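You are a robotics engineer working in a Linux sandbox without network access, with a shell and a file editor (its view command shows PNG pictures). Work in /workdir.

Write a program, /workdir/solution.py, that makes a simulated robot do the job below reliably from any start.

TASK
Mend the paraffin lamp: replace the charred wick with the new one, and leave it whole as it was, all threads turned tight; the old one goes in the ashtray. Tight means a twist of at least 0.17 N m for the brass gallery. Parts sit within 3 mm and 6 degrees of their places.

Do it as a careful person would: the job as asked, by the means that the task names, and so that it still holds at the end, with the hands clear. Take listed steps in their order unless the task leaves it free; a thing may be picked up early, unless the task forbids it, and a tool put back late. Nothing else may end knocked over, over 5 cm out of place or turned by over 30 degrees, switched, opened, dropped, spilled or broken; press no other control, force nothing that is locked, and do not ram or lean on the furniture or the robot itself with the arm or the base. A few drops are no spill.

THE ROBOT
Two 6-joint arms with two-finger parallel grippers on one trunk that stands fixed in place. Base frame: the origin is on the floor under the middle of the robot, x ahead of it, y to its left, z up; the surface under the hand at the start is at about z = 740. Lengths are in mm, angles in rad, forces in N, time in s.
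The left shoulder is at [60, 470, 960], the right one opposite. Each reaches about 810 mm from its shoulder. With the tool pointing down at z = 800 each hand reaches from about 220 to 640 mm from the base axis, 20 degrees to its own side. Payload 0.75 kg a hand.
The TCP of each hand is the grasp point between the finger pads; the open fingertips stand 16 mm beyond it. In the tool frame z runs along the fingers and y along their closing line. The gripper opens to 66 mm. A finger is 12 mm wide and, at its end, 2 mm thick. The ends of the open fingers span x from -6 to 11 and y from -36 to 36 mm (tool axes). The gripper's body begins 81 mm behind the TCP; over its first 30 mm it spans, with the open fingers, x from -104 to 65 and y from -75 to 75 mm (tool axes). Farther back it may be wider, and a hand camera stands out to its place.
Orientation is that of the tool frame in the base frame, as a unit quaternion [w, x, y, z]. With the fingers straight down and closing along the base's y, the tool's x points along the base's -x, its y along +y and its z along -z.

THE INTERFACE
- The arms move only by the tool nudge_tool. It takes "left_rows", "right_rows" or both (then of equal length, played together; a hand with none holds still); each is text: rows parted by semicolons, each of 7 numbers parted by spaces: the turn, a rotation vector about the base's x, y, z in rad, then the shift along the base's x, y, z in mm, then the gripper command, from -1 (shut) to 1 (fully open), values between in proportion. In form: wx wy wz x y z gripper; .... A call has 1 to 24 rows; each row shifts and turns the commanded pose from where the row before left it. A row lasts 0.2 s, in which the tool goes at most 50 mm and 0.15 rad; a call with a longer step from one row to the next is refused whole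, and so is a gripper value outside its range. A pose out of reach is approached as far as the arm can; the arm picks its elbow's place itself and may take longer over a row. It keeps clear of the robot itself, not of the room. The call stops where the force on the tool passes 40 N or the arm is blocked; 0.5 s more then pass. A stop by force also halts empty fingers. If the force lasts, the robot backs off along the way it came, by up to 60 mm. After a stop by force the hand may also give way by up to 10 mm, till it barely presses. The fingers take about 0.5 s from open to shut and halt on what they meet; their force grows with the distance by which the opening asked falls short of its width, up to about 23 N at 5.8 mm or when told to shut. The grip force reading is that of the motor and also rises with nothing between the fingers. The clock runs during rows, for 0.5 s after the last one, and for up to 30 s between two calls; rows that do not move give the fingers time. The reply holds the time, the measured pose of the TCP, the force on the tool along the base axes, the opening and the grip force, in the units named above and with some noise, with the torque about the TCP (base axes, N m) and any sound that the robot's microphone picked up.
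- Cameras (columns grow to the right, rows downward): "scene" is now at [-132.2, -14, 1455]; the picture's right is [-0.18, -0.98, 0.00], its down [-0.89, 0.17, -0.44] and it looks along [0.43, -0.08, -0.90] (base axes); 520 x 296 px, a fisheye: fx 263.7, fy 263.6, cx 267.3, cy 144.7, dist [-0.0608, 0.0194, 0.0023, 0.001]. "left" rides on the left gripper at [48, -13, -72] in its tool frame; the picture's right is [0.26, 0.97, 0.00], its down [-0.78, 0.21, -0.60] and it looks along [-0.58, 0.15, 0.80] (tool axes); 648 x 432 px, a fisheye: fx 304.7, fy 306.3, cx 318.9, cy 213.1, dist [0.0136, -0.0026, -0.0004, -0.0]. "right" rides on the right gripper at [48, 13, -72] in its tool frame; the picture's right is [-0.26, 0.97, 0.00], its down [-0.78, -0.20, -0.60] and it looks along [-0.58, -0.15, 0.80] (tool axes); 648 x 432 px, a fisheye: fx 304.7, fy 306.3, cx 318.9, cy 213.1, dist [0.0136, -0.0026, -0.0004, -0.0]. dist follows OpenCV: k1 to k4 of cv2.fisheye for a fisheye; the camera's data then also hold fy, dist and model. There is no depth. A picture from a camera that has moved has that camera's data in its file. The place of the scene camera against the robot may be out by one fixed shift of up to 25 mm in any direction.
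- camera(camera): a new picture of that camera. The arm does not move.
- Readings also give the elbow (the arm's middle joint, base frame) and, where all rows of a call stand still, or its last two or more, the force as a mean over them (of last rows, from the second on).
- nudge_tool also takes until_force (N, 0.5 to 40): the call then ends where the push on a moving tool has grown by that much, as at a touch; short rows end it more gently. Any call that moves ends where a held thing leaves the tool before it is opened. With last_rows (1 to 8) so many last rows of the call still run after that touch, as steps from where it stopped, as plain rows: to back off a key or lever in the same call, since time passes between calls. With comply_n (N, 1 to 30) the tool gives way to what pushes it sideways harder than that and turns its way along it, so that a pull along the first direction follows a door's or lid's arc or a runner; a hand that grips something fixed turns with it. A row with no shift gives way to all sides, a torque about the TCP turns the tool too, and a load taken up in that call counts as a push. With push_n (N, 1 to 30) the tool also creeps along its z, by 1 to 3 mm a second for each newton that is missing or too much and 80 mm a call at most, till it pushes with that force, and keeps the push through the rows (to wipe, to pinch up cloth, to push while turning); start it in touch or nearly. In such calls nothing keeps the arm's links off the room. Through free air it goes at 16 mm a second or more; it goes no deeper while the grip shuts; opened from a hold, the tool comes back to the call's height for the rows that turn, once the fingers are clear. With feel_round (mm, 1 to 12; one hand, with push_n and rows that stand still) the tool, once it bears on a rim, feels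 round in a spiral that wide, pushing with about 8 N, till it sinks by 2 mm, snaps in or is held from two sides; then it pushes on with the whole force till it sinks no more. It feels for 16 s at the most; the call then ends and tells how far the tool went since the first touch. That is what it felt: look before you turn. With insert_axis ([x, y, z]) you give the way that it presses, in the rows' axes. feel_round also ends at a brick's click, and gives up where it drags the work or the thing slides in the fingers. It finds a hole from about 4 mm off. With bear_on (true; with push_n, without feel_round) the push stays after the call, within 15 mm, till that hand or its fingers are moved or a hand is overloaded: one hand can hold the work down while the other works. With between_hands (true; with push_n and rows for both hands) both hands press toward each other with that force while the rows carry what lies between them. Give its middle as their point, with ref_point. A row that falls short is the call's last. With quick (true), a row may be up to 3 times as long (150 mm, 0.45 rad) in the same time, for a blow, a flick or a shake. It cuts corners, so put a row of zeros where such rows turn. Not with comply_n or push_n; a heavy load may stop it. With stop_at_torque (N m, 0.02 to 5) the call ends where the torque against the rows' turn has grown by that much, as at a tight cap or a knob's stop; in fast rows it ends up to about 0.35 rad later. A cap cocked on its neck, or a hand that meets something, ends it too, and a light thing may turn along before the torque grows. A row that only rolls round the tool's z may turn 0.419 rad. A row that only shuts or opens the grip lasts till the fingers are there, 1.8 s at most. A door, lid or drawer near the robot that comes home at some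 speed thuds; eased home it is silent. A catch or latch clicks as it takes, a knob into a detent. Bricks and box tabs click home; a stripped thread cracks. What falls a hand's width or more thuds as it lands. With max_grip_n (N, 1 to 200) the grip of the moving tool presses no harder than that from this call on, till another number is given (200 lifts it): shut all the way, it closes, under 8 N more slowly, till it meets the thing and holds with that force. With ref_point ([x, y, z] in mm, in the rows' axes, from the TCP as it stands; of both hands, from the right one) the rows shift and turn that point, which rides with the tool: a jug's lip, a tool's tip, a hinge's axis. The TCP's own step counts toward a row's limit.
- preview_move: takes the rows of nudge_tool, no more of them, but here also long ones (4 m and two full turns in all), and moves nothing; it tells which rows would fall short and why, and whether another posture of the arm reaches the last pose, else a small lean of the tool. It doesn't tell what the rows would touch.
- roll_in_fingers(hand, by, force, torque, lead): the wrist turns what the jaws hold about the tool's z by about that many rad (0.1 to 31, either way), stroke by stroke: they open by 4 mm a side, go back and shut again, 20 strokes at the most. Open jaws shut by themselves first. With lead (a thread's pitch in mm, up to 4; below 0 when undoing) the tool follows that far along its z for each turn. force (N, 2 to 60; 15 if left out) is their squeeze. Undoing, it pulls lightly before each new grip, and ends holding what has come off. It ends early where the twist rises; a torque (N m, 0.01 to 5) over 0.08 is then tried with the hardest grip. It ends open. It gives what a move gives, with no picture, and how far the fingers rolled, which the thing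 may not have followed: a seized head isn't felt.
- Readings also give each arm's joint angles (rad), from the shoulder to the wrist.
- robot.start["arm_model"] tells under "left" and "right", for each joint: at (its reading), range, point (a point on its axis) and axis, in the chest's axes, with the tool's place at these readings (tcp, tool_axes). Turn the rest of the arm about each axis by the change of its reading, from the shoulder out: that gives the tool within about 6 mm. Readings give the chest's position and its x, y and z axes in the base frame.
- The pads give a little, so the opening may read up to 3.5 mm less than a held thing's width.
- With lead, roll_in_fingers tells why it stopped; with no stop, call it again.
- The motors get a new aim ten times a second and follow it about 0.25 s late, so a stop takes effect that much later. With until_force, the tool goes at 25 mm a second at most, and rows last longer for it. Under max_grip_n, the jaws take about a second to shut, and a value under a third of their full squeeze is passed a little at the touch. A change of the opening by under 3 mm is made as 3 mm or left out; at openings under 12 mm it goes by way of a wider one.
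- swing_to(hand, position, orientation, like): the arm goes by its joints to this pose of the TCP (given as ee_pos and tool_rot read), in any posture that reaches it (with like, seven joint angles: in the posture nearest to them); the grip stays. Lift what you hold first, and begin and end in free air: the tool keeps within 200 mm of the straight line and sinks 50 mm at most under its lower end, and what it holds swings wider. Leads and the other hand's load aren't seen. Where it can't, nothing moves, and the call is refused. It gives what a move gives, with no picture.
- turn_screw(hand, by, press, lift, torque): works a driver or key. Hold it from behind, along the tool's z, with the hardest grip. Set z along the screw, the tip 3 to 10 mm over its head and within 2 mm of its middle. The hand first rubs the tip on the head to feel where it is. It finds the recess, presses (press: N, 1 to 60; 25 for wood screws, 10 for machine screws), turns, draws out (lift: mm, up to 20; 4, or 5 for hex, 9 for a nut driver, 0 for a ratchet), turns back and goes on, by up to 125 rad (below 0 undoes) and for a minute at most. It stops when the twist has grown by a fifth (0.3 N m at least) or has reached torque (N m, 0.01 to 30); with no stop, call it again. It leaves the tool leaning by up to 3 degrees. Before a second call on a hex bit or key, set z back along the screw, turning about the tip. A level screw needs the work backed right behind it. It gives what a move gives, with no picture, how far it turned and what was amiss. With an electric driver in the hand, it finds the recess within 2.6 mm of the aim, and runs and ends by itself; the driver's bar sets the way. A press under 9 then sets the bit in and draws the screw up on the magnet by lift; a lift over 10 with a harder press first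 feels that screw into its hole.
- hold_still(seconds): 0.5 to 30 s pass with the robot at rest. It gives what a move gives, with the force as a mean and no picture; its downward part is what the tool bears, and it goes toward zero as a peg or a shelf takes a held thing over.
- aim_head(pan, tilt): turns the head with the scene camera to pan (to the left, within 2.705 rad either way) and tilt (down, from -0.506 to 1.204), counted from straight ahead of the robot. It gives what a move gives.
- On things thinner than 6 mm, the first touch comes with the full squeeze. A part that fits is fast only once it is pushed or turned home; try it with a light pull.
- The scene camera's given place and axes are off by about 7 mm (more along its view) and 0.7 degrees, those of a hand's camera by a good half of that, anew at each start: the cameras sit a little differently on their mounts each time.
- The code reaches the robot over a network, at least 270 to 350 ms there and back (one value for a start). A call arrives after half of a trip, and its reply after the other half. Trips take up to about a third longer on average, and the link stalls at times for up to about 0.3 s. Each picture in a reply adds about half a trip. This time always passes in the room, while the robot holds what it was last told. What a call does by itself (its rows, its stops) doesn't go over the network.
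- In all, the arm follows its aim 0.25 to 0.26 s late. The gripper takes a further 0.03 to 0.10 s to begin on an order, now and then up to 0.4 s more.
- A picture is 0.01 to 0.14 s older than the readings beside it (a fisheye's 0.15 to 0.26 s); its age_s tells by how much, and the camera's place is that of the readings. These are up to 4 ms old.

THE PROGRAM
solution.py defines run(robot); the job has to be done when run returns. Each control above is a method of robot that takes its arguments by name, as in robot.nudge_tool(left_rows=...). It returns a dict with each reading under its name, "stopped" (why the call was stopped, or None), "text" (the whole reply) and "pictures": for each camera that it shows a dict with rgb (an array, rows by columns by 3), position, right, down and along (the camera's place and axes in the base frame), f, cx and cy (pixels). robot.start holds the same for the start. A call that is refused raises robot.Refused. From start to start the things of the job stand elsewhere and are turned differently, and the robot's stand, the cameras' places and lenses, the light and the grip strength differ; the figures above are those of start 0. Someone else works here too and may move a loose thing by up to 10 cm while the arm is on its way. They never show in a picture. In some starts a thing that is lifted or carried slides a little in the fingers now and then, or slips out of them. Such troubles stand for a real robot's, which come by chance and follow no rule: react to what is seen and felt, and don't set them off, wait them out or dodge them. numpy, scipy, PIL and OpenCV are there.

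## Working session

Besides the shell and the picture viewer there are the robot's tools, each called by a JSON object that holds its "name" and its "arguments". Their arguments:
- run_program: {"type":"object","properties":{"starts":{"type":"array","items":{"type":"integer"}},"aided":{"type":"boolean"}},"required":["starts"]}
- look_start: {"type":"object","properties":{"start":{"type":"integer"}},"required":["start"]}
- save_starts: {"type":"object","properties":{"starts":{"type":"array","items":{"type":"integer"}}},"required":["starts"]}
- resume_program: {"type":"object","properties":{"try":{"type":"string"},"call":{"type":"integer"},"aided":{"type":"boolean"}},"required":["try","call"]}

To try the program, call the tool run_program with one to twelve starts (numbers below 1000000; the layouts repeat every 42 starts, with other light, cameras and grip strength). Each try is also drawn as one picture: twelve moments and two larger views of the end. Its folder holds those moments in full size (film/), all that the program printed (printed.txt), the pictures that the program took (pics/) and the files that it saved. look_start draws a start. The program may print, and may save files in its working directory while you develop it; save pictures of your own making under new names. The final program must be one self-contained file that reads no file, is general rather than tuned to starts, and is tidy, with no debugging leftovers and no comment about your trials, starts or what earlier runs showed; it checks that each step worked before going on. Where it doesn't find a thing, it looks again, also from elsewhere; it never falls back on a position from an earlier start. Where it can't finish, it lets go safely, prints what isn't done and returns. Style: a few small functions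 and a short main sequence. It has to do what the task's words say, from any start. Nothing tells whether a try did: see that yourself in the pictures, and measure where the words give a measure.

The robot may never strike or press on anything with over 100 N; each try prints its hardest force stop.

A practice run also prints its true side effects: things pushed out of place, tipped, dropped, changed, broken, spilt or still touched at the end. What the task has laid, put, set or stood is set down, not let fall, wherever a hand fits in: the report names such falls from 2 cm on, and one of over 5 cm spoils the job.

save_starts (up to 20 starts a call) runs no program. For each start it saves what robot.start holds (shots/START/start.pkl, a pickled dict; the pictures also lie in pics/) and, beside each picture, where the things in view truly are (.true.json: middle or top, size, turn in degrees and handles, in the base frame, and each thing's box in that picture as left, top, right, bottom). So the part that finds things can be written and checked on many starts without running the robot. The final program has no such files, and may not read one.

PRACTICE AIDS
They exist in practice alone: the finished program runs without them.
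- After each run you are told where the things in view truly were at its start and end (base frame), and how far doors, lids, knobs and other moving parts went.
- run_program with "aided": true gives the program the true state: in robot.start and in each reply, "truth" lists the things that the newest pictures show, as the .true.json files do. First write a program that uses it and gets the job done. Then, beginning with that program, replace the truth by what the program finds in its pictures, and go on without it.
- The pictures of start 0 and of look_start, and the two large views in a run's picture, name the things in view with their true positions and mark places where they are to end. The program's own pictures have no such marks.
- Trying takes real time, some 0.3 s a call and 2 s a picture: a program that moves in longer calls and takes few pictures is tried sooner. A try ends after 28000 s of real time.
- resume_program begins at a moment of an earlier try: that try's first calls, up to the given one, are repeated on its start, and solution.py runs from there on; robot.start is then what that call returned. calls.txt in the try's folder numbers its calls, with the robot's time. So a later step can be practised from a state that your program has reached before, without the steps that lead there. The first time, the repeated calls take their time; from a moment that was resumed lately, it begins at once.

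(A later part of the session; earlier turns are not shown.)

```bash
cd /workdir && cat src/c_parts.py src/d_hand.py
```

```text
# ---------------------------------------------------------------- the lamp's parts

WICK = Round((0, 0, 0), (6.6, 0, 0), (7.6, 2, 0), (7.7, 21, 1), (12.3, 21, 1), (12.4, 29.3, 1),
             (6.7, 29.5, 1), (6.4, 41, 1), (0, 41, 0))
CONE = Round((19.3, 0, 1), (19.3, 2.4, 1), (16.1, 2.4, 1), (16.2, 16.6, 0), (11.2, 27.1, 1),
             (8.1, 27.1, 1), (8.1, 20, 0), (0, 20, 0), (0, 0, 0))
GALLERY = Round((25.8, 0, 1), (25.8, 36.6, 1), (23.7, 36.6, 1), (23, 22.6, 1), (17.1, 22.8, 1),
                (18.5, 20.5, 0), (21.4, 19, 0), (21.3, 0, 1))
CHIMNEY = Round((0, 0, 0), (21.5, 0, 1), (21.5, 14, 0), (24, 23, 0), (27.4, 33, 0), (27.4, 40, 0),
                (23.2, 53, 0), (18.3, 64, 0), (17, 70.5, 0), (23, 70.5, 0), (23, 73.5, 1),
                (16.8, 73.5, -1), (16.7, 110.4, 1), (14.2, 110.4, -1), (14.2, 104, 0), (0, 104, 0),
                glass=True)
SHADE = Round((60, 0, 0), (59.3, 2.5, 1), (57.4, 7.2, 1), (50.7, 21.8, 0), (40.3, 31, 0),
              (23.6, 43.7, 1), (23.6, 60.7, 1), (18.4, 60.7, 1), (18.4, 30, 0), (0, 30, 0),
              (0, 0, 0))
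BOWL = [(0, 0, 0), (60, 0, 0), (60, 6, 0), (25, 14, 0), (35, 18, 0), (42, 22.3, 0), (48.6, 26.8, 0),
        (51.4, 30.6, 0), (54.2, 36.7, 0), (54.4, 45.5, 0), (51.6, 52, 0), (47.8, 58.6, 0),
        (43.5, 61.7, 0), (34.8, 65.4, 0), (25.6, 67.6, 1), (25.9, 75.4, 1)]
NECK = [*BOWL, (19.8, 75.4, 1), (19.8, 92, 1)]

# The lamp as it grows; the glass is left out.
FONT = Round(*NECK, (9.6, 92, 1), (8.5, 90, 0), (0, 70, 0))
WITH_WICK = Round(*NECK, *WICK.top(4, 71))
WITH_CONE = Round(*NECK[:-1], *CONE.top(1, 92)[:-1])
WITH_GALLERY = Round(*BOWL, *GALLERY.top(1, 76.2)[:2], (23.7, 100, 0), (0, 100, 0))
LAMP = Round(*BOWL, (25.8, 112.8, 0), (0.1, 112.8, 0), (0.1, 135.5, 0), *SHADE.top(0, 135.5)[:-1])


# ---------------------------------------------------------------- the hands

BOARD = 749.0                               # top of the lamp board
ARM = 602.0                                 # from shoulder to wrist, all but stretched out
JOINTS = [0, 1, 3, 4, 5, 6]                 # the readings that belong to real joints
SLACK = np.array([5.2, 10, 8.3, 2.5, 2, 5.8]) / 1000    # how far each joint trails its command
TIP = np.array([3.0, 0, 15.5])              # between the fingertips, in the tool frame
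OPEN = 66.0                                 # the fingers' widest opening
FINGER = np.array([*product((-1, 9), [3], [16]), *product((-9, 11), [8], [3]),
                   *product((-14, 14), [14], [-10]), *product((-20, 17), [21], [-26]),
                   *product((-27, 0, 29), (7, 33), [-42])])
BODY = np.array([*product((40, 65), (-35, -12, 12, 35), (-64, -85, -110)),
                 *product(np.linspace(-104, 32, 8), np.linspace(-75, 75, 8), [-81]),
                 *product([45], (-40, -15, 15, 40), (-130, -160, -190))])
MOUNTS = {side: frame((48.2, -13 * s, -72.4), [(0.2555 * s, 0.9668, 0), (-0.7757, 0.2055 * s, -0.597),
                                              (-0.577, 0.152 * s, 0.802)])
          for side, s in (("left", 1), ("right", -1))}


def aim(tip, lean, bearing):
    """The tool pose with the fingertips at tip, pointing down and lean degrees along the bearing."""
    return pose(tip, (0, 0, bearing)) @ pose(turn=(0, np.pi - np.radians(lean), 0)) @ pose(-TIP)


def hull(opening):
    """Points on the outside of the gripper, in the tool frame."""
    finger = FINGER + (0, opening / 2, 0)
    return np.r_[BODY, finger, finger * (1, -1, 1)]


class Hand:
    """An arm with its gripper and camera.  It calibrates itself from what it sees of the lamp.
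    hold is the pose, in the tool frame, of what it carries."""

    def __init__(self, robot, side):
        self.robot, self.side = robot, side
        model, chest = robot.start["arm_model"][side], robot.start["chest position"]
        self.zero = np.array(model["at"])[JOINTS]
        self.points = np.array(model["point"])[JOINTS] + chest
        self.axes = np.array(model["axis"])[JOINTS]
        self.axes /= norm(self.axes, axis=1, keepdims=True)
        self.end = frame(np.add(model["tcp"], chest), model["tool_axes"])
        self.offsets, self.mount = np.zeros(6), MOUNTS[side]
        self.grip, self.hold, self.calibrated = OPEN, None, False
        self.read(robot.start)
        self.command = self.chain(self.joints)[0]

    def read(self, reply):
        self.reply = reply
        self.joints = np.array(reply[self.side + "_joint angles"])[JOINTS]
        self.opening = reply[self.side + "_grip_width"]
        return reply

    def chain(self, joints):
        """The tool's pose at these angles, and its derivative by them."""
        link, lines = np.eye(4), []
        for point, axis, angle in zip(self.points, self.axes, joints - self.zero):
            lines.append((carry(link, point), link[:3, :3] @ axis))
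            link = link @ pose(point, axis * angle) @ pose(-point)
        tool = link @ self.end
        points, axes = np.swapaxes(lines, 0, 1)
        return tool, np.c_[np.cross(axes, tool[:3, 3] - points), axes].T

    @property
    def tool(self):
        return self.chain(self.joints + self.offsets)[0]

    def shift(self, by):
        """Move the arm's model, to make it agree with that of the other arm."""
        self.points, self.end = self.points + by, pose(by) @ self.end

    def foot(self, tool):
        """Where this tool pose puts the load's underside, or else the fingertips."""
        return carry(tool, TIP if self.hold is None else self.hold[:3, 3])

    def solve(self, target, joints):
        """The readings, near the given ones, at which the tool is truly at the target."""
        for _ in range(30):
            tool, slope = self.chain(joints + self.offsets)
            step = np.linalg.solve(slope, step_between(tool, target))
            joints = joints + step / max(1, np.abs(step).max() / 0.3)
            if np.abs(step).max() < 1e-5:
                return joints
        raise Trouble(f"the {self.side} hand can't reach {target[:3, 3].round()}")

    def wrist(self, target):
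        """Where the wrist is for this tool pose, from the shoulder."""
        return carry(target, np.array([0, 0, -200])) - self.points[1]

    def reaches(self, target, rise=0.0):
        """Whether the arm can work at the target, and rise from there."""
        return norm(self.wrist(target)) < 596 and norm(self.wrist(raised(target, rise))) < ARM

    def drawn_in(self, target):
        """The target, moved toward the shoulder as far as it takes to reach it."""
        while norm(self.wrist(target)) > ARM:
            way = self.wrist(target) * (-1, -1, -0.01)
            target = pose(way / norm(way)) @ target
        return target

    def bearing(self, point):
        return np.arctan2(*(np.array(point[:2]) - self.points[1, :2])[::-1])

    def outlook(self, point, back, height, lean=0.0, turn=0.0):
        """A pose within reach that looks at the point from at least back mm before it."""
        bearing = self.bearing(point) + turn
        for far in range(back, 700, 20):
            target = aim(point + (-far * np.cos(bearing), -far * np.sin(bearing), height), lean, bearing)
            if self.reaches(target, 30):
                return target
        return self.drawn_in(target)

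    def play(self, steps):
        """Send the steps as rows."""
        grip = 2 * self.grip / OPEN - 1
        rows = [" ".join(f"{v:.5f}" for v in (*step[3:], *step[:3], grip)) for step in steps]
        for step in steps:
            self.command = moved(self.command, step)
        for first in range(0, len(rows), 24):
            self.read(self.robot.nudge_tool(**{self.side + "_rows": ";".join(rows[first:first + 24])}))
            if self.reply["stopped"]:
                self.command = self.chain(self.joints)[0]
                raise Trouble(f"the {self.side} hand was {self.reply['stopped']}")

    def anchor(self):
        """In free air: make the robot's commanded pose exactly the one that is kept here."""
        turn = Rotation.from_matrix(self.command[:3, :3]).as_quat()
        self.read(self.robot.swing_to(hand=self.side, position=self.command[:3, 3].tolist(),
                                      orientation=np.roll(turn, 1).tolist(),
                                      like=self.reply[self.side + "_joint angles"]))

    def steer(self, commands):
        """Lead the commanded pose through these joint angles, from the present ones."""
        poses = [self.chain(joints)[0] for joints in (self.joints, *commands)]
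        self.play([step_between(a, b) for a, b in zip(poses, poses[1:])])

    def glide(self, *targets, speed=140):
        """Straight moves; each joint's slack is taken up for them and let go after them."""
        path = [self.joints]
        for start, end in zip((self.tool, *targets), targets):
            step = step_between(start, end)
            count = int(max(norm(step[:3]) / (0.2 * speed), norm(step[3:]) / 0.08)) + 1
            for s in np.arange(1, count + 1) / count:
                path.append(self.solve(moved(start, step * s * s * (3 - 2 * s)), path[-1]))
        path = np.array(path)
        driven = np.ptp(path, axis=0) > (0.001, 0.001, 0.001, 0.002, 0.002, 0.003)
        leads = np.sign(np.diff(path, axis=0)) * SLACK
        commands = self.joints + driven * (path[1:] + leads - self.joints)
        self.steer([*commands, commands[-1], commands[-1], commands[-1] - driven * leads[-1]])

    def rise(self, to, speed=60):
        """Lift the load's underside, or else the fingertips, to this height, if they are lower."""
        self.glide(self.drawn_in(raised(self.tool, max(0, to - self.foot(self.tool)[2]))), speed=speed)

    def miss(self, target):
        return norm(self.foot(self.tool) - self.foot(target))

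    def settle(self, target, within):
        for _ in range(4):
            if self.miss(target) > within:
                self.glide(target, speed=40)

    def lower(self, target, beyond=0.0, fine=False):
        """Sink to the target in short steps, while the wrist keeps the load on its line, and feel
        on by beyond mm.  It ends at a touch; gives the height over the target."""
        goal, pushed, stalled, forces = self.foot(target), np.zeros(6), 0.0, []
        for _ in range(80):
            tool, slope = self.chain(self.joints + self.offsets)
            at = self.foot(tool)
            off, height = (goal - at)[:2], at[2] - goal[2]
            if len(forces) > 2 and (stalled > 5.2 or forces[-1] > np.median(forces[1:]) + 4.5):
                self.play([(0, 0, 1.5, 0, 0, 0)])
                break
            if height < 0.8 - beyond:
                break
            drop = np.clip(0.6 * height, 1.8, 9 if not fine else 6 if norm(off) < 1.4 else 1.8)
            step = np.linalg.solve(slope, (0, 0, -drop, 0, 0, 0))
            wrist = (slope[:3] + np.cross(slope[3:].T, at - tool[:3, 3]).T)[:2, 3:5]
            if height > 2.5:
                turns = np.linalg.solve(wrist, np.clip(off, -2, 2))
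                step[3:5] += 0.6 * turns * (abs(turns[0]) * norm(wrist[:, 0]) > 1.0, True)
            way = np.where(np.abs(step) > 0.0006, np.sign(step), pushed)
            self.steer([self.joints + step + 0.5 * SLACK * (way - pushed)])
            sunk, pushed = at[2] - self.foot(self.tool)[2], way
            stalled = stalled + min(drop - sunk, 3) if len(forces) > 1 and sunk < 0.3 * drop else 0.0
            forces.append(self.reply[self.side + "_ft_force"][2])
            _trace(self, self.foot(self.tool) - goal, stalled)
        self.steer([self.joints - (0.8, 0.8, 0.8, 0, 0, 0) * SLACK * pushed])
        return height

    def feel_in(self):
        """Bear lightly on what the load has met, and feel round till it slips in."""
        rows = {self.side + "_rows": "0 0 0 0 0 0 -1;0 0 0 0 0 0 -1"}
        self.read(self.robot.nudge_tool(**rows, push_n=4, feel_round=4, insert_axis=[0, 0, -1]))
        self.command = self.chain(self.joints)[0]

    def roll(self, to, pace=0.4, lead=0.0):
        """Roll the wrist to this angle, following a thread of this lead; rising angles unscrew."""
        angle = self.joints[5] - to
        count = int(abs(angle) / pace) + 1
        self.play([np.r_[0, 0, -lead / (2 * np.pi), self.command[:3, 2]] * angle / count] * count)

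    def twist(self):
        """The wrist's torque in the sense of screwing on, its own friction included."""
        return -self.command[:3, 2] @ self.reply[self.side + "_torque"]

        self.grip = opening
        self.play([np.zeros(6)] * 3)

    def picture(self):
        return self.robot.camera(camera=self.side)["pictures"][self.side]

    def view(self, picture, tool):
        return View(picture, tool @ self.mount, [(Fingers(self.opening), tool)])

    def look(self):
        return self.view(self.picture(), self.tool)


def rest(hand):
    """Take the hand up and out of the way."""
    aside = (340, 430 * np.sign(hand.points[1, 1]), 1020)
    hand.rise(990, speed=140)
    hand.glide(aim(aside, 0, hand.bearing(aside)))


def find_lamp(robot):
    for pan, tilt in ((0.1, 0.87), (0.4, 0.8), (-0.2, 0.8)):
        robot.aim_head(pan=pan, tilt=tilt)
        view = View(robot.camera(camera="scene")["pictures"]["scene"])
        fit = search([view], LAMP, [pose((450, 100, BOARD))], grid(300, 4), spread(20, 10, 1), tries=8)[0]
        if fit.support > 0.45:
            return pose((*fit.place[:2, 3], BOARD))
    raise Trouble("the lamp isn't to be seen")


def weight_of(doubt):
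    return np.linalg.cholesky(inv(doubt)).T


def sight_fingers(hand, pictures):
    """The tool's pose as the camera sees it, from the open fingers, and the weight of that."""
    views = [View(picture, MOUNTS[hand.side]) for picture in pictures]
    fit = search(views, Fingers(hand.opening), [pose()], grid(13, 1, np.arange(-13, 14, 1.5)),
                 spread(4, 4, 0.3), blur=2)[0]
    if fit.support < 0.5:
        raise Trouble(f"the {hand.side} camera doesn't show its fingers")
    doubt = inv(fit.information / len(views) + 1e-3 * np.eye(6)) + spread(0.2, 0.3, 0.1)
    return inv(MOUNTS[hand.side]) @ fit.place, weight_of(doubt)


def sight_landmark(view, shape, near):
    """The shape's pose as a camera of doubtful pose sees it, and the weight of that; or None."""
    middle = np.array([0, 0, 0.7 * shape.height])
    guesses = [near @ pose(middle, np.radians([a, b, 0])) @ pose(-middle)
               for a, b in product((-4.5, 0, 4.5), repeat=2)]
    fit = search([view], shape, guesses, grid(65, 5, (-12, 0, 12)), spread(20, 20, 4), 4, 6)[0]
    lever = fit.place[:3, 3] - view.camera[:3, 3]
    play = np.r_[np.c_[np.eye(3), np.cross(np.eye(3), lever).T], np.eye(6)[3:5]]
    doubt = inv(fit.information[:5, :5] + 1e-6 * np.eye(5)) + play @ spread(0.7, 0.7, 0.15) @ play.T
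    return (inv(view.camera) @ fit.place, weight_of(doubt)) if fit.support > 0.48 else None


def misfit(values, hand, fingers, sightings):
    """How badly these joint offsets, camera shift and lamp position explain the sightings."""
    offsets, shift, lamp = values[:6], values[6:12], values[12:]
    mount, first = moved(MOUNTS[hand.side], shift), sightings[0][0]
    drift = hand.chain(first + offsets)[0] - hand.chain(first)[0]
    errors = [offsets / np.radians([3, 1.5, 1.5, 4, 4, 2]), drift[:3, 3] / 6,
              shift[3:] / np.radians(0.3), [(lamp[2] - BOARD) / 2],
              fingers[1] @ step_between(pose(), mount @ fingers[0])]
    for joints, seen, weight in sightings:
        place = hand.chain(joints + offsets)[0] @ mount @ seen
        errors.append(weight @ np.r_[place[:3, 3] - lamp, -place[1, 2], place[0, 2]])
    return np.concatenate(errors)


def calibrate(hand, shape, lamp):
    """Work out the hand's joint offsets and camera mount from several looks at the lamp, which has
    this shape and stands at about this place; gives its true place."""
    shots = []
    for back, height, lean, turn in ((130, 240, 0, 0.6), (130, 240, 0, 0), (130, 235, 5, -0.7),
                                     (180, 170, 15, 0)):
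        hand.glide(hand.outlook(lamp[:3, 3], back, height, lean, turn * np.sign(hand.points[1, 1])))
        shots.append((hand.picture(), hand.joints, hand.tool))
    fingers = sight_fingers(hand, [shot[0] for shot in shots])
    hand.mount = inv(fingers[0])
    sightings = [(joints, *seen) for picture, joints, tool in shots
                 if (seen := sight_landmark(hand.view(picture, tool), shape, lamp))]
    if len(sightings) < 3:
        raise Trouble(f"the {hand.side} hand doesn't see the lamp well enough")
    start = np.r_[hand.offsets, step_between(MOUNTS[hand.side], hand.mount), lamp[:3, 3]]
    best = least_squares(misfit, start, x_scale="jac", loss="soft_l1", f_scale=2,
                         args=(hand, fingers, sightings))
    hand.offsets, hand.mount = best.x[:6], moved(MOUNTS[hand.side], best.x[6:12])
    hand.calibrated = True
    _cal(hand, best, len(sightings))
    return pose(best.x[12:])
```

```bash
cd /workdir && cat src/e_job.py
```

```text
# ---------------------------------------------------------------- the job

SHUT = 0.0
STROKE = 2.5                # the wrist rolls this far either way
PITCH = 2.0                 # of the gallery's thread
BLOCK = (-70, -150, 0)      # where the board has its wick holder, from the lamp
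TIGHT = 0.17                # N m beyond what it takes to run the gallery along its thread
THREAD = 4.0                # how high over its seat the gallery rests before it is screwed on


class Part:
    """A part of the lamp.  seat: its height in the lamp; whole: the lamp's shape with it on top;
    grasp: how high on it the fingertips go; width: their opening there; leans: how far the hand
    may lean, the best first; spot: where it waits, from the lamp; place: where it stands."""

    def __init__(self, name, shape, seat, whole, grasp, width, leans, spot=None):
        self.name, self.shape, self.seat, self.whole = name, shape, seat, whole
        self.grasp, self.width, self.leans, self.spot = grasp, width, leans, spot
        self.over, self.wide = shape.height - grasp + 18, shape.radius > 40
        self.opening = 42 if shape is WICK else OPEN
        self.place = None

    def holds(self):
        """Its poses in the tool frame, by lean.  In an upright hand it lies on the wrist's axis."""
        return [inv(aim((-TIP[0] * (lean == 0), 0, self.grasp + 5 * np.sin(np.radians(lean))), lean, 0))
                for lean in self.leans]


class Job:
    """What is known of the bench, and the steps of the work."""

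    def __init__(self, robot):
        self.robot, self.hand, self.other = robot, Hand(robot, "left"), Hand(robot, "right")
        self.old_wick, self.new_wick = (Part(name, WICK, 71, WITH_WICK, 23.5, 23, (15, 25, 5, 35, 45))
                                        for name in ("charred wick", "new wick"))
        self.gallery = Part("gallery", GALLERY, 76.2, WITH_GALLERY, 20, 50.3, (0, 8), (-95, 185, 0))
        self.covers = [Part("cone", CONE, 92, WITH_CONE, 7, 31, (5, 15, 25), (55, 165, 0)),
                       self.gallery,
                       Part("chimney", CHIMNEY, 99, WITH_GALLERY, 88, 32, (10, 20, 30), (70, 335, 0)),
                       Part("shade", SHADE, 135.5, LAMP, 46.2, 46.2, (15, 25), (-90, 325, 0))]
        self.stack = [self.old_wick, *self.covers]
        self.held = self.lamp = self.site = self.ashtray = None

    def get_ready(self):
        for hand in (self.other, self.hand):
            hand.anchor()
            rest(hand)
        self.set_lamp(calibrate(self.hand, LAMP, find_lamp(self.robot)))
        self.site = self.lamp[:3, 3]

    # ------------------------------------------------------------ finding the way

    def set_lamp(self, place):
        self.lamp = upright(place)
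        for part in self.stack:
            part.place = raised(self.lamp, part.seat)

    def things(self):
        """Shape and place of all that stands on the board."""
        parts = (self.old_wick, self.new_wick, *self.covers)
        return [(FONT, self.lamp)] + [(p.shape, p.place) for p in parts if p.place is not None]

    def whole(self):
        """The lamp's shape as it is now."""
        return self.stack[-1].whole if self.stack else FONT

    def top(self):
        """How high the lamp is now."""
        return max([FONT.height] + [part.seat + part.shape.height for part in self.stack])

    def is_clear(self, points, margin, but):
        """Whether the points keep off all things by this margin, but for those at one place."""
        for shape, place in self.things():
            x, y, z = (points - place[:3, 3]).T
            radii = (shape.profile[:, 0] + margin) * (shape.profile[:, 1] + margin > z[:, None])
            if norm(place[:2, 3] - but[:2]) > 15 and (np.hypot(x, y) < radii.max(1)).any():
                return False
        return True

    def stances(self, hand, part, holds, point, rise):
        """The tool poses, and their holds, that have the part upright at the point, the best first."""
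        choices = sorted(product(np.arange(-8, 9) / 5, range(len(holds))), key=lambda c: abs(c[0]) + c[1] / 2)
        for margin, (turn, k) in product((10, 5), choices):
            tool = pose(point, (0, 0, hand.bearing(point) + turn)) @ inv(holds[k])
            if hand.reaches(tool, rise) and self.is_clear(carry(tool, hull(part.opening)), margin, point):
                yield tool, holds[k]

    def stance(self, part, holds, point, rise):
        for found in self.stances(self.hand, part, holds, point, rise):
            return found
        raise OutOfReach(f"the {self.hand.side} hand can't get at {point.round()}")

    def grasp(self, part):
        """The tool pose and hold to take the part with; if may be, one that also gets it to its goal."""
        holds, point = part.holds(), part.place[:3, 3]
        if part is self.gallery and part in self.stack:
            holds = holds[:1]
        elif part is self.old_wick or part not in self.stack:
            goal = self.ashtray_floor() + (0, 0, 45) if part is self.old_wick else self.over_lamp()
            fit = [hold for hold in holds if any(self.stances(self.hand, part, [hold], goal, 10))]
            if any(self.stances(self.hand, part, fit, point, part.over + 7)):
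                holds = fit
        return self.stance(part, holds, point, part.over + 7)

    def setting(self, point):
        """The tool pose that has the load upright at the point."""
        return self.stance(self.held, [self.hand.hold], point, 10)[0]

    def over_lamp(self):
        return self.lamp[:3, 3] + (0, 0, self.top() + 12)

    def travel(self, target, within=5.0):
        """Go up, across and down to the target, over what stands on the way."""
        hand, start = self.hand, self.hand.tool
        way = np.linspace(hand.foot(start), hand.foot(target), 30)[:, :2]
        if norm(way[-1] - way[0]) > 15:
            level = 25 + max([BOARD + 41] + [
                place[2, 3] + shape.height for shape, place in self.things()
                if norm(way - place[:2, 3], axis=1).min() < shape.radius + 110])
            hand.glide(*(hand.drawn_in(raised(end, max(0, level - hand.foot(end)[2])))
                         for end in (start, target)), target)
        hand.settle(target, within)

    # ------------------------------------------------------------ looking

    def survey(self, name, near, finder):
        """Look over the board, first near this point, till the finder sees its thing."""
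        for point in (near, *(self.site + (-30, y, 0) for y in (-100, -250, 50, 250))):
            self.travel(self.hand.outlook(point, 70, max(170, self.top() + 30)), within=15)
            found = finder(self.hand.look(), point)
            if found is not None:
                return found
        raise Trouble(f"the {name} isn't to be found")

    def find_part(self, part, near):
        def finder(view, point):
            for fit in search([view], part.shape, [pose(point)], grid(230, 2.5), spread(3, 2, 1), 2, 6):
                apart = min(norm((place - fit.place)[:2, 3]) for _, place in self.things())
                if fit.sure and apart > 25:
                    return upright(fit.place)
            return None

        part.place = None
        part.place = self.survey(part.name, near, finder)

    def find_ashtray(self, near):
        self.ashtray = self.survey("ashtray", near, lambda view, point: find_blue(view, point, 200))

    def sight_lamp(self, view):
        """Find the lamp by its whole shape, or else by its topmost part."""
        for shape, seat in [(self.whole(), 0), *((part.shape, part.seat) for part in self.stack[-1:])]:
            place = seek(view, shape, raised(self.lamp, seat))
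            if place is not None:
                return self.set_lamp(raised(place, -seat))
        raise Trouble("the lamp isn't to be seen where it stood")

    def sight_part(self, part):
        """Look for the part from here, and then from elsewhere."""
        view = self.hand.look()
        if part in self.stack:
            return self.sight_lamp(view)
        place = seek(view, part.shape, part.place)
        if place is None:
            return self.find_part(part, part.place[:3, 3])
        part.place = upright(place)

    def sight_load(self, part):
        """Measure how the part lies in the fingers; gives the view with that part blocking it."""
        hand, view = self.hand, self.hand.look()
        pivots = [hand.tool @ pose(TIP, (0, angle, 0)) @ pose(-TIP) @ hand.hold
                  for angle in np.radians(np.arange(-8, 9, 2))]
        shifts = np.array([*product(np.arange(-4, 4.1, 0.8), [0], np.arange(-5, 12))])
        fit = search([view], part.shape, pivots, shifts @ hand.tool[:3, :3].T, spread(3, 3, 3), 2.5)[0]
        if not fit.sure:
            raise Trouble(f"the {part.name} isn't to be seen in the fingers")
        position, up = (inv(hand.tool) @ fit.place)[:3, [3, 2]].T
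        along = np.cross((0, 1, 0), up)
        hand.hold = frame(position, [along, np.cross(up, along), up])
        if not part.shape.glass:
            view.screens.append((part.shape, fit.place))
        return view

    # ------------------------------------------------------------ taking and putting

    def grips(self, part):
        return self.hand.grip == SHUT and abs(self.hand.opening - part.width) < 4

    def shut_on(self, part):
        self.hand.set_grip(SHUT)
        if not self.grips(part):
            raise Trouble(f"the fingers missed the {part.name}")

    def straddle(self, part):
        """Bring the open fingers down on either side of the part; gives how they will hold it."""
        grasp, hold = self.grasp(part)
        self.hand.settle(raised(grasp, part.over), 5)
        if self.hand.lower(grasp, fine=part is self.gallery) > 3:
            raise Trouble(f"the fingers met something on their way to the {part.name}")
        return hold

    def take(self, part):
        hand = self.hand
        hand.grip = part.opening
        for _ in range(6):
            before = part.place[:3, 3]
            self.travel(hand.drawn_in(raised(self.grasp(part)[0], part.over + 15 * part.wide)))
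            self.sight_part(part)
            if norm(part.place[:3, 3] - before) < 6:
                break
        hold = self.straddle(part)
        self.shut_on(part)
        height = BOARD + 30
        if part in self.stack:
            if part is self.gallery:
                self.unscrew(hold)
            self.stack.remove(part)
            height = self.over_lamp()[2]
        self.held, hand.hold, part.place = part, hold, None
        hand.rise(height, speed=40)
        if not self.grips(part):
            raise Trouble(f"the {part.name} didn't come up with the fingers")

    def let_go(self, part, place):
        """Open and rise; gives how the part is seen to sit at the place, or None."""
        hand = self.hand
        self.held, hand.hold, part.place = None, None, place
        hand.set_grip(part.opening)
        hand.rise(hand.foot(hand.tool)[2] + part.over + 7)
        return seek_askew(hand.look(), part.shape, place)

    def set_down(self, part, point):
        hand = self.hand
        if not -10 < hand.lower(self.setting(point), beyond=12) < 11:
            raise Trouble(f"the {part.name} didn't come down on level ground")
        place = self.let_go(part, upright(hand.tool @ hand.hold))
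        if place is None or tilt_of(place) > 8:
            raise Trouble(f"the {part.name} doesn't stand where it was put")

    def park(self, part, point=None):
        point = self.site + part.spot if point is None else point
        self.travel(self.setting(point + (0, 0, 25)))
        self.sight_load(part)
        self.set_down(part, point)

    def ashtray_floor(self):
        """A place in the ashtray, somewhat nearer than its middle."""
        bearing = self.hand.bearing(self.ashtray)
        return self.ashtray + (-18 * np.cos(bearing), -18 * np.sin(bearing), 4)

    def find_wick_and_ashtray(self):
        self.find_part(self.new_wick, self.site + (-60, -100, 0))
        self.find_ashtray(self.site + (-55, -220, 0))

    def throw_away(self, part):
        for _ in range(4):
            before = self.ashtray
            self.travel(self.setting(self.ashtray_floor() + (0, 0, 45)))
            self.ashtray = find_blue(self.sight_load(part), before, 130)
            if self.ashtray is None:
                self.find_ashtray(before)
            if norm(self.ashtray - before) < 12:
                break
        self.travel(self.setting(self.ashtray_floor() + (0, 0, 40)))
        self.set_down(part, self.ashtray_floor())

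    def peek(self, part):
        """See from the side that the lamp's top is still where it was last measured."""
        top, hold = pose((*self.stack[-1].place[:2, 3], self.lamp[2, 3])), self.hand.hold
        over = raised(self.setting(self.over_lamp()), 13)
        self.travel(over @ hold @ pose((-100, 185, 0)) @ inv(hold), within=15)
        self.sight_lamp(self.sight_load(part))
        if norm((self.lamp - top)[:3, 3]) < 6:
            self.set_lamp(top)

    def put_on(self, part):
        hand = self.hand
        if part.wide:
            self.peek(part)
        for _ in range(4):
            self.travel(self.setting(self.over_lamp()), within=4)
            view = self.sight_load(part)
            if not part.wide:
                self.sight_lamp(view)
            if hand.miss(self.setting(self.over_lamp())) < 5:
                break
        seat = part.seat + THREAD * (part is self.gallery)
        if hand.lower(self.setting(self.lamp[:3, 3] + (0, 0, seat)), beyond=4, fine=True) > 2.5:
            hand.feel_in()
        height = hand.foot(hand.tool)[2] - self.lamp[2, 3] - seat
        if height > 4 or not self.grips(part):
            raise Trouble(f"the {part.name} stuck {height:.0f} mm over its seat")
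        self.stack.append(part)
        self.leave(part, seat)
        if part is self.gallery:
            self.screw_on()
            self.leave(part, part.seat)

    def leave(self, part, seat):
        """Let go of a part of the lamp, and see that it sits true at this height."""
        goal = raised(self.lamp, seat)
        place = self.let_go(part, goal)
        if place is None or tilt_of(place) > 5 or norm((place - goal)[:3, 3]) > 5:
            raise Trouble(f"the {part.name} doesn't sit right")
        part.place = pose(carry(place, (0, 0, part.shape.height)) - (0, 0, part.shape.height))

    # ------------------------------------------------------------ the gallery's thread

    def regrip(self, angle):
        self.hand.set_grip(OPEN)
        self.hand.roll(angle)
        self.shut_on(self.gallery)

    def comes_off(self, hold):
        """Lift the gallery a little, and look whether the font stays behind."""
        hand, start = self.hand, self.hand.tool
        hand.glide(raised(start, 12), speed=20)
        hand.hold = hold
        font = seek(self.sight_load(self.gallery), WITH_CONE, self.lamp)
        if font is not None and hand.foot(hand.tool)[2] - font[2, 3] > self.gallery.seat + 8:
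            return True
        hand.hold = None
        hand.lower(start)
        return False

    def unscrew(self, hold):
        hand = self.hand
        hand.roll(hand.joints[5] + 0.35, pace=0.06, lead=PITCH)
        for strokes in (3, 1, 1):
            for _ in range(strokes):
                hand.roll(STROKE, pace=0.3, lead=PITCH)
                self.regrip(-STROKE)
            hand.roll(0, pace=0.3, lead=PITCH)
            if self.comes_off(hold):
                return
        raise Trouble("the gallery doesn't come off its thread")

    def screw_on(self):
        """Turn step by step, till the twist has grown by TIGHT over that of the running thread, or
        till it grows no more at the thread's end."""
        hand, twists, turned, grown, strained = self.hand, [], 0.0, np.zeros(2), 0
        self.straddle(self.gallery)
        while grown.min() < TIGHT and strained < 5 and turned < 26:
            if hand.grip == OPEN or hand.joints[5] < 0.3 - STROKE:
                self.regrip(STROKE)
            step = 0.6 if turned < 10 else 0.3 if grown[-1] < 0.05 else 0.1
            hand.roll(hand.joints[5] - step, pace=0.21, lead=PITCH)
            twists.append(hand.twist())
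            turned, grown = turned + step, twists[-2:] - np.median(twists)
            strained += turned > 11 and grown[-1] > 0.6 * TIGHT
        hand.set_grip(OPEN)
        hand.roll(0)
        _twists(turned, twists)
        if max(twists[-4:]) - np.median(twists) < 0.8 * TIGHT:
            raise Trouble("the gallery doesn't get tight")

    # ------------------------------------------------------------ the steps

    def recover(self, part):
        """After a mishap: get the hand clear, and find the part again if it isn't held."""
        hand, near = self.hand, self.hand.foot(self.hand.tool)
        at_lamp = norm((near - self.lamp[:3, 3])[:2]) < 40
        if not (self.held and self.grips(part)):
            self.held = hand.hold = None
            hand.set_grip(part.opening)
        hand.rise(BOARD + 25 + (self.top() if at_lamp else part.shape.height))
        if self.held:
            return
        _mishap(self)
        if part in self.stack:
            self.stack.remove(part)
        if at_lamp and seek_askew(hand.look(), part.shape, raised(self.lamp, part.seat)) is not None:
            self.stack.append(part)
            self.set_lamp(self.lamp)
        else:
            self.find_part(part, np.r_[near[:2], BOARD])

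    def relay_spot(self, part):
        """A bare place on the board that both hands reach."""
        taken = [self.ashtray, self.site + BLOCK, *(place[:3, 3] for _, place in self.things())]
        spots = [self.site + (x, y, 0) for x in range(-140, 101, 20) for y in range(-220, 61, 20)]
        spots = [spot for spot in spots if all(any(self.stances(hand, part, holds, spot, 120)) for hand, holds
                                               in ((self.hand, [self.hand.hold]), (self.other, part.holds())))]
        if not spots:
            raise Trouble(f"there is no place to hand the {part.name} over")
        return max(spots, key=lambda spot: norm((taken - spot)[:, :2], axis=1).min())

    def change_hands(self):
        """Go on with the other hand; what is held is set down for it."""
        if self.held:
            self.park(self.held, self.relay_spot(self.held))
        rest(self.hand)
        self.hand, self.other = self.other, self.hand
        if not self.hand.calibrated:
            self.hand.shift((self.lamp - calibrate(self.hand, self.whole(), self.lamp))[:3, 3])

    def transfer(self, part, put):
        """Take the part and put it; after trouble, try again."""
        last = None
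        for _ in range(7):
            try:
                if isinstance(last, OutOfReach) or last is None and self.hand.side == "right":
                    self.change_hands()
                elif last:
                    self.recover(part)
                if self.held is None:
                    self.take(part)
                return put(part)
            except Trouble as trouble:
                print(last := trouble)
        raise Trouble(f"the {part.name} isn't where it belongs")


def run(robot):
    job = Job(robot)
    job.get_ready()
    for part in reversed(job.covers):
        job.transfer(part, job.park)
    job.find_wick_and_ashtray()
    job.transfer(job.old_wick, job.throw_away)
    for part in (job.new_wick, *job.covers):
        job.transfer(part, job.put_on)
    rest(job.hand)
```

```bash
cd /workdir && cat dev.py mk.sh summ.py vv.py t19.py t28.py
```

```text
# ======== development harness ========
import pickle as _pk, time as _time, traceback as _tb, sys as _sys, base64 as _b64
np.set_printoptions(precision=1,suppress=True,linewidth=200)
_LOG=[]; _N=[0]; _SHOTS=[]; _VIEWS=[]; _STATES={}; _TRUTH={}
_RES=_pk.loads(_b64.b64decode(_RESUME)) if '_RESUME' in globals() else None
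if _RES: _N[0]=_RES['n']
_SKIP=('left_','right_','chest','head','t:','taken','stops so far','left joints allow','right joints allow')
class _Rec:
    def __init__(s,r): s._r=r; s.start=r.start; s.Refused=r.Refused; _LOG.append(('start',{},r.start))
    def __getattr__(s,name):
        def f(**k):
            r=getattr(s._r,name)(**k); _N[0]+=1; _LOG.append((name,k,{**r,'n':_N[0],'pictures':{c:{a:b for a,b in p.items() if a!='rgb'} for c,p in r.get('pictures',{}).items()}}))
            t=r.get('truth')
            if t:
                for x in (t['things'] if isinstance(t,dict) else t):
                    key=(x.get('centre'),x.get('yaw'),x.get('tilt'))
                    if 'centre' in x and x['name'] not in ('lamp board','lamp leaflet') and _TRUTH.get(x['name'])!=key:
                        _TRUTH[x['name']]=key; print('      [%d] truth %s %s yaw %s tilt %s foot %s'%(_N[0],x['name'],*key,x['foot_top_z'][0]))
            extra=[l for l in r['text'].split('\n') if not l.startswith(_SKIP)]
            if r.get('stopped') or extra: print('   [%d] !! %s stopped=%s %s'%(_N[0],name,r.get('stopped'),extra))
            return r
        return f
def _now(): return [r['t'] for _,_,r in _LOG if 't' in r][-1]
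def _name(shape):
    for k,v in globals().items():
        if v is shape: return k
    return type(shape).__name__
def _overlay(view,shape,place,tag,s=2):
    im=cv2.resize(view.rgb.astype(np.uint8),None,fx=s,fy=s,interpolation=cv2.INTER_CUBIC)
    P,_=view.outline(shape,place,3.5); v=view.shows(P); U=view.project(P)
    for u,k in zip(U,v): cv2.circle(im,tuple(np.clip(np.round((u+.5)*s-.5),-999,9999).astype(int)),1,(0,255,255) if k else (255,0,255),-1)
    if len(U):
        a=np.clip(U.min(0)-25,0,view.size-30).astype(int)*s; b=np.clip(U.max(0)+25,30,view.size).astype(int)*s; im=im[a[1]:b[1],a[0]:b[0]]
    if view.size[0]>600: im=im[::-1,::-1]
    k=400/max(im.shape[:2]); im=cv2.resize(im,None,fx=k,fy=k,interpolation=cv2.INTER_AREA if k<1 else cv2.INTER_CUBIC)
    cv2.putText(im,tag,(2,12),0,.45,(0,0,0),3); cv2.putText(im,tag,(2,12),0,.45,(255,255,255),1); _SHOTS.append((tag,cv2.imencode('.jpg',im[:,:,::-1])[1]))
_search=search
def search(views,shape,guesses,shifts,doubt,*a,**k):
    t=_time.process_time(); F=_search(views,shape,guesses,shifts,doubt,*a,**k); n=_name(shape); f=F[0]; g=guesses[len(guesses)//2]
    other=max([x.support for x in F if norm((x.place-f.place)[:3,3])>2]+[0])
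    print('   [%d] fit %s at %s d=%s tilt %.1f sup %.2f/%.2f n %d (%.1fs)'%(_N[0],n,f.place[:3,3],f.place[:3,3]-g[:3,3],tilt_of(f.place),f.support,other,f.count,_time.process_time()-t))
    v=views[-1]; _VIEWS.append(dict(n=_N[0],shape=n,camera=v.camera,screens=[(_name(s),getattr(s,'gap',[0,0])[1]*2,p) for s,p in v.screens],guesses=guesses,nshifts=len(shifts),place=f.place,support=f.support,pic={a:b for a,b in getattr(v,'picture',{}).items() if a!='rgb'}))
    _overlay(v,shape,f.place,'%d %s %.2f'%(_N[0],n,f.support)); return F
_find_blue=find_blue
def find_blue(view,near,reach):
    p=_find_blue(view,near,reach); print('   [%d] blue'%_N[0],p)
    _overlay(view,Round((0,0,0),(50,0,1),(50,18,1),(0,18,0)),pose(near if p is None else p),'%d blue'%_N[0]); return p
def _state(h,tag=''):
    T=h.tool; r=h.reply
    print('   [%d] %s foot %s z %s j6 %.3f w %.1f F %s T %s'%(_N[0],tag,h.foot(T),T[:3,2]*57.3,h.joints[5],h.opening,r[h.side+'_ft_force'],r[h.side+'_torque']))
def _cal(h,b,n): print('cal',h.side,'off',np.degrees(h.offsets),'mount',b.x[6:12]*[1,1,1,57.3,57.3,57.3],'lamp',b.x[12:],'n',n,'cost %.1f'%b.cost)
_view=Hand.view
def _v(h,p,t):
    v=_view(h,p,t); v.picture=p; return v
Hand.view=_v
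def _twists(t,w): print('   twists turned %.1f'%t,' '.join('%.2f'%x for x in w))
def _mishap(j): print('   [%d] MISHAP t=%.0f'%(_N[0],_now())); j.robot.camera(camera='scene'); j.hand.picture()
def _trace(h,e,b): print('      [%d] lower'%_N[0],e,round(b,1),h.reply[h.side+'_ft_force'])
def _parts(j): return [j.old_wick,j.new_wick,*j.covers]
def _save(j):
    h=j.hand; P=_parts(j)
    _STATES[_N[0]]=dict(n=_N[0],step=_STEP[0],hands=[{k:getattr(h,k) for k in ('side','calibrated','offsets','mount','grip','hold','command','zero','points','axes','end')} for h in (j.hand,j.other)],
        job={k:v for k,v in vars(j).items() if isinstance(v,(np.ndarray,int,float))},stack=[P.index(p) for p in j.stack],held=j.held and P.index(j.held),parts=[(p.place,p.leans) for p in P])
    _STATES[_N[0]]=_pk.loads(_pk.dumps(_STATES[_N[0]]))
def _load(j,s):
    P=_parts(j); [(vars(h).update(d),h.read(j.robot.start)) for h,d in zip((j.hand,j.other),s['hands'])]; vars(j).update(s['job']); j.stack=[P[i] for i in s['stack']]; j.held=None if s['held'] is None else P[s['held']]
    for p,(a,b) in zip(P,s['parts']): p.place,p.leans=a,b
_STEP=[0]; _DEPTH=[0]
def _step(name):
    f=getattr(Job,name)
    def g(j,*a):
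        if _DEPTH[0]: return f(j,*a)
        _STEP[0]+=1
        if _RES and _STEP[0]<_RES['step']: return
        if _RES and _STEP[0]==_RES['step']:
            _load(j,_RES)
            if '_instead' in globals(): _instead(j); raise SystemExit
        print('== [%d] t=%.0f step %d %s %s'%(_N[0],_now(),_STEP[0],name,a[0].name if a else '')); _save(j); _DEPTH[0]=1
        try: f(j,*a)
        finally: _DEPTH[0]=0
    setattr(Job,name,g)
for _n in ('get_ready','transfer','find_wick_and_ashtray'): _step(_n)
def _after(cls,name,save=False):
    f=getattr(cls,name)
    def g(s,*a,**k):
        if save: _save(s)
        h=getattr(s,'hand',s); was=h.hold; r=f(s,*a,**k); _state(h,name+(' -> %.1f'%r if isinstance(r,float) else ''))
        if name=='sight_load': print('      hold',h.hold[:3,3],h.hold[:3,2]*57.3,'change',(inv(was)@h.hold)[:3,3],'%.1f'%tilt_of(inv(was)@h.hold))
        return r
    setattr(cls,name,g)
for _n in ('lower','feel_in'): _after(Hand,_n)
for _n in ('shut_on','travel','sight_load','comes_off'): _after(Job,_n)
for _n in ('screw_on','put_on','park','throw_away'): _after(Job,_n,True)
_run=run
def run(robot):
    t0=_time.time(); r=_Rec(robot); out=_sys.stdout; _sys.stdout=open('trace.txt','w')
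    if _RES: r.start={**robot.start,**r.hold_still(seconds=.5),'arm_model':robot.start['arm_model']}
    try: _run(r)
    except SystemExit: print('EXIT')
    except Exception: _tb.print_exc(file=_sys.stdout); print('CRASH')
    finally:
        print('real time %.0f cpu %.0f sim %.0f'%(_time.time()-t0,_time.process_time(),_now()))
        _LOG[0]=('start',{},{k:v for k,v in robot.start.items() if k!='pictures'})
        for o,n in ((_LOG,'log'),(_VIEWS,'views'),(_SHOTS,'shots'),(_STATES,'states')): _pk.dump(o,open(n+'.pkl','wb'))
        _sys.stdout.close(); _sys.stdout=out; print(''.join([l for l in open('trace.txt') if l.startswith(('the ','CRASH','EXIT','real','Not done'))][-8:]))
#!/bin/bash
# mk.sh [RUN CALL [extra.py]] : development build
cat src/a_geo.py src/b_see.py src/c_parts.py src/d_hand.py src/e_job.py > solution.py
if [ -n "$1" ]; then python - $1 $2 >> solution.py <<'P'
import sys,pickle,base64
s=pickle.load(open(sys.argv[1]+'/states.pkl','rb'))[int(sys.argv[2])]
print('\n_RESUME=%r'%base64.b64encode(pickle.dumps(s)))
P
fi
[ -n "$3" ] && cat $3 >> solution.py
cat dev.py >> solution.py; python -c "import solution"
import sys,re,collections
for run in sys.argv[1:]:
    print('#####',run); sup=collections.defaultdict(list); step=''; line=[]
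    for l in open(run+'/trace.txt'):
        l=l.rstrip()
        m=re.match(r'\s+\[(\d+)\] fit (\w+) .* tilt (\S+) sup (\S+)/',l)
        if m: sup[m[2]].append(m[4][1:]); continue
        m=re.match(r'\s+\[(\d+)\] lower -> (\S+)',l)
        if m: line.append(m[2]); continue
        if l.startswith('=='): line.append('|'+l.split()[1]+l.split()[-1][:4]); continue
        m=re.search(r'change \[(.*)\] (\S+)',l)
        if m and (abs(float(m[1].split()[2]))>4 or float(m[2])>4): print(l)
        if l.startswith(('  File','    ','Traceback')) and not l.startswith('   t'): continue
        if re.match(r'\s+\[\d+\] (truth|lower|travel|shut_on|sight_load|park|put_on|throw_away|screw_on|comes_off|blue)',l) or l.startswith('      hold'): continue
        print(l[:230])
    print(' '.join(line)); print('low:',' '.join(k+' '+x for k,v in sup.items() for x in v if float(x)<.46))
import json,cv2,time,numpy as np,glob,pickle,sys
for f in ('a_geo','b_see','c_parts','d_hand','e_job'): exec(open(f'src/{f}.py').read())
np.set_printoptions(precision=1,suppress=True,linewidth=200)
from mont import mont
def load(f):
    p=json.load(open(f)); p['rgb']=cv2.imread(f[:-5]+'.png')[:,:,::-1].copy(); return p
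def fits(run,shape=None,n=None):
    js=[(f,json.load(open(f))) for f in sorted(glob.glob(run+'/pics/*.json')) if 'true' not in f]; out=[]
    for v in pickle.load(open(run+'/views.pkl','rb')):
        if shape and v['shape']!=shape or n and v['n']!=n or not v['pic']: continue
        f=[f for f,j in js if np.allclose(j['position'],v['pic']['position'],atol=.06) and np.allclose(j['along'],v['pic']['along'],atol=2e-3)][-1]
        w=View(load(f),v['camera'],[(Fingers(g) if s=='Fingers' else globals()[s],p) for s,g,p in v['screens']]); w.d=v; w.f=f; out.append(w)
    return out
def rings(w,place,R,s=6,pad=30):
    im=cv2.resize((255*(w.rgb/255.)**.7).astype(np.uint8),None,fx=s,fy=s,interpolation=cv2.INTER_CUBIC); a=np.linspace(0,2*np.pi,48); A=[]
    for k,(r,z) in enumerate(R):
        U=w.project(carry(place,np.c_[r*np.cos(a),r*np.sin(a),0*a+z])); A+=list(U)
        for u in U: cv2.circle(im,tuple(np.round((u+.5)*s-.5).astype(int)),1,[(0,255,255),(255,0,255),(0,255,0),(255,255,255),(0,0,255)][k%5],-1)
    lo=np.maximum(np.min(A,0)-pad,0).astype(int)*s; hi=(np.max(A,0)+pad).astype(int)*s
    return im[lo[1]:hi[1],lo[0]:hi[0]][::-1,::-1]
import json,pickle,os,numpy as np,time,sys
for f in ('a_geo','b_see','c_parts','d_hand','e_job'): exec(open(f'src/{f}.py').read())
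np.set_printoptions(precision=0,suppress=True)
class R: pass
X={4:{'wick':(566,103)},18:{'wick':(277,90),'ashtray':(330,-30)},28:{'wick':(516,3)},41:{'ashtray':(330,-30)}}
dx=float(sys.argv[1]) if len(sys.argv)>1 else 0
for s in range(42):
    T={}
    for c in ['scene','left','right']:
        for t in json.load(open(f'shots/{s}/pics/000_{c}.true.json'))['things']: T[t['name']]=t.get('centre')
    T.update(X.get(s,{}))
    r=R(); r.start=pickle.load(open(f'shots/{s}/start.pkl','rb')); j=Job(r)
    if not all(k in T for k in ('wick','ashtray','lamp font')): print(s,'missing',T); continue
    P=lambda n: np.array([T[n][0]+dx,T[n][1],749.])
    j.site=P('lamp font'); j.set_lamp(pose(j.site)); j.new_wick.place=pose(P('wick')); j.ashtray=P('ashtray'); out=[]
    def st(p,f,*a):
        try: t=f(*a)
        except Trouble as e: out.append(j.hand.side+' '+p.name[:4]+' FAIL'); return None
        if isinstance(t,tuple): t,j.hand.hold=t; j.held=p
        b=np.arctan2(-t[0,1],t[1,1])-j.hand.bearing(t[:3,3]); l=np.degrees(np.arccos(-t[2,2]))
        if abs(b)>.1 or abs(l-p.leans[0])>1: out.append('%s %.0f/%.1f'%(p.name[:4],l,b))
        return True
    def swap(): j.hand,j.other=j.other,j.hand
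    for p in reversed(j.covers):
        st(p,j.grasp,p); j.stack.remove(p); p.place=None; st(p,j.setting,j.site+p.spot); p.place=pose(j.site+p.spot)
    p=j.old_wick; st(p,j.grasp,p); j.stack=[]; p.place=None
    if not st(p,j.setting,j.ashtray_floor()+(0,0,45)):
        sp=j.relay_spot(p); out.append(sp-j.site); swap(); p.place=pose(sp); st(p,j.grasp,p); p.place=None; st(p,j.setting,j.ashtray_floor()+(0,0,45)); swap()
    p.place=pose(j.ashtray_floor())
    for p in (j.new_wick,*j.covers):
        if not st(p,j.grasp,p): swap(); st(p,j.grasp,p); p.place=None; out.append(j.relay_spot(p)-j.site); swap(); j.stack.append(p); j.set_lamp(j.lamp); continue
        p.place=None; st(p,j.setting,j.over_lamp()); j.stack.append(p); j.set_lamp(j.lamp)
        if p is j.gallery: p.place=raised(p.place,4); st(p,j.grasp,p)
    print(s,j.site[:2],P('wick')[:2]-j.site[:2],j.ashtray[:2]-j.site[:2],' '.join(map(str,out)))
from vv import *
run=sys.argv[1]; a,b=int(sys.argv[2]),int(sys.argv[3])
L=pickle.load(open(run+'/log.pkl','rb'))
for name,k,r in L[1:]:
    if a-2<=r['n']<=b and 'left_tool_rot' in r:
        q=r['left_tool_rot']; T=pose(r['left_ee_pos']); T[:3,:3]=Rotation.from_quat(np.roll(q,-1)).as_matrix()
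        if r['n']>=a and 'left_rows' in k:
            C=prev.copy(); low=[]
            for row in k['left_rows'].split(';'):
                v=np.array(row.split(),float); C=moved(C,np.r_[v[3:6],v[:3]]); low.append(carry(C,hull(42))[:,2].min())
            print('   lowest by row',np.round(low).astype(int))
        print(r['n'],r['t'],r['left_ee_pos'],r['left_joint angles'],r['left_elbow'],[l for l in r['text'].split('\n') if 'sound' in l or 'heard' in l]); prev=T
```

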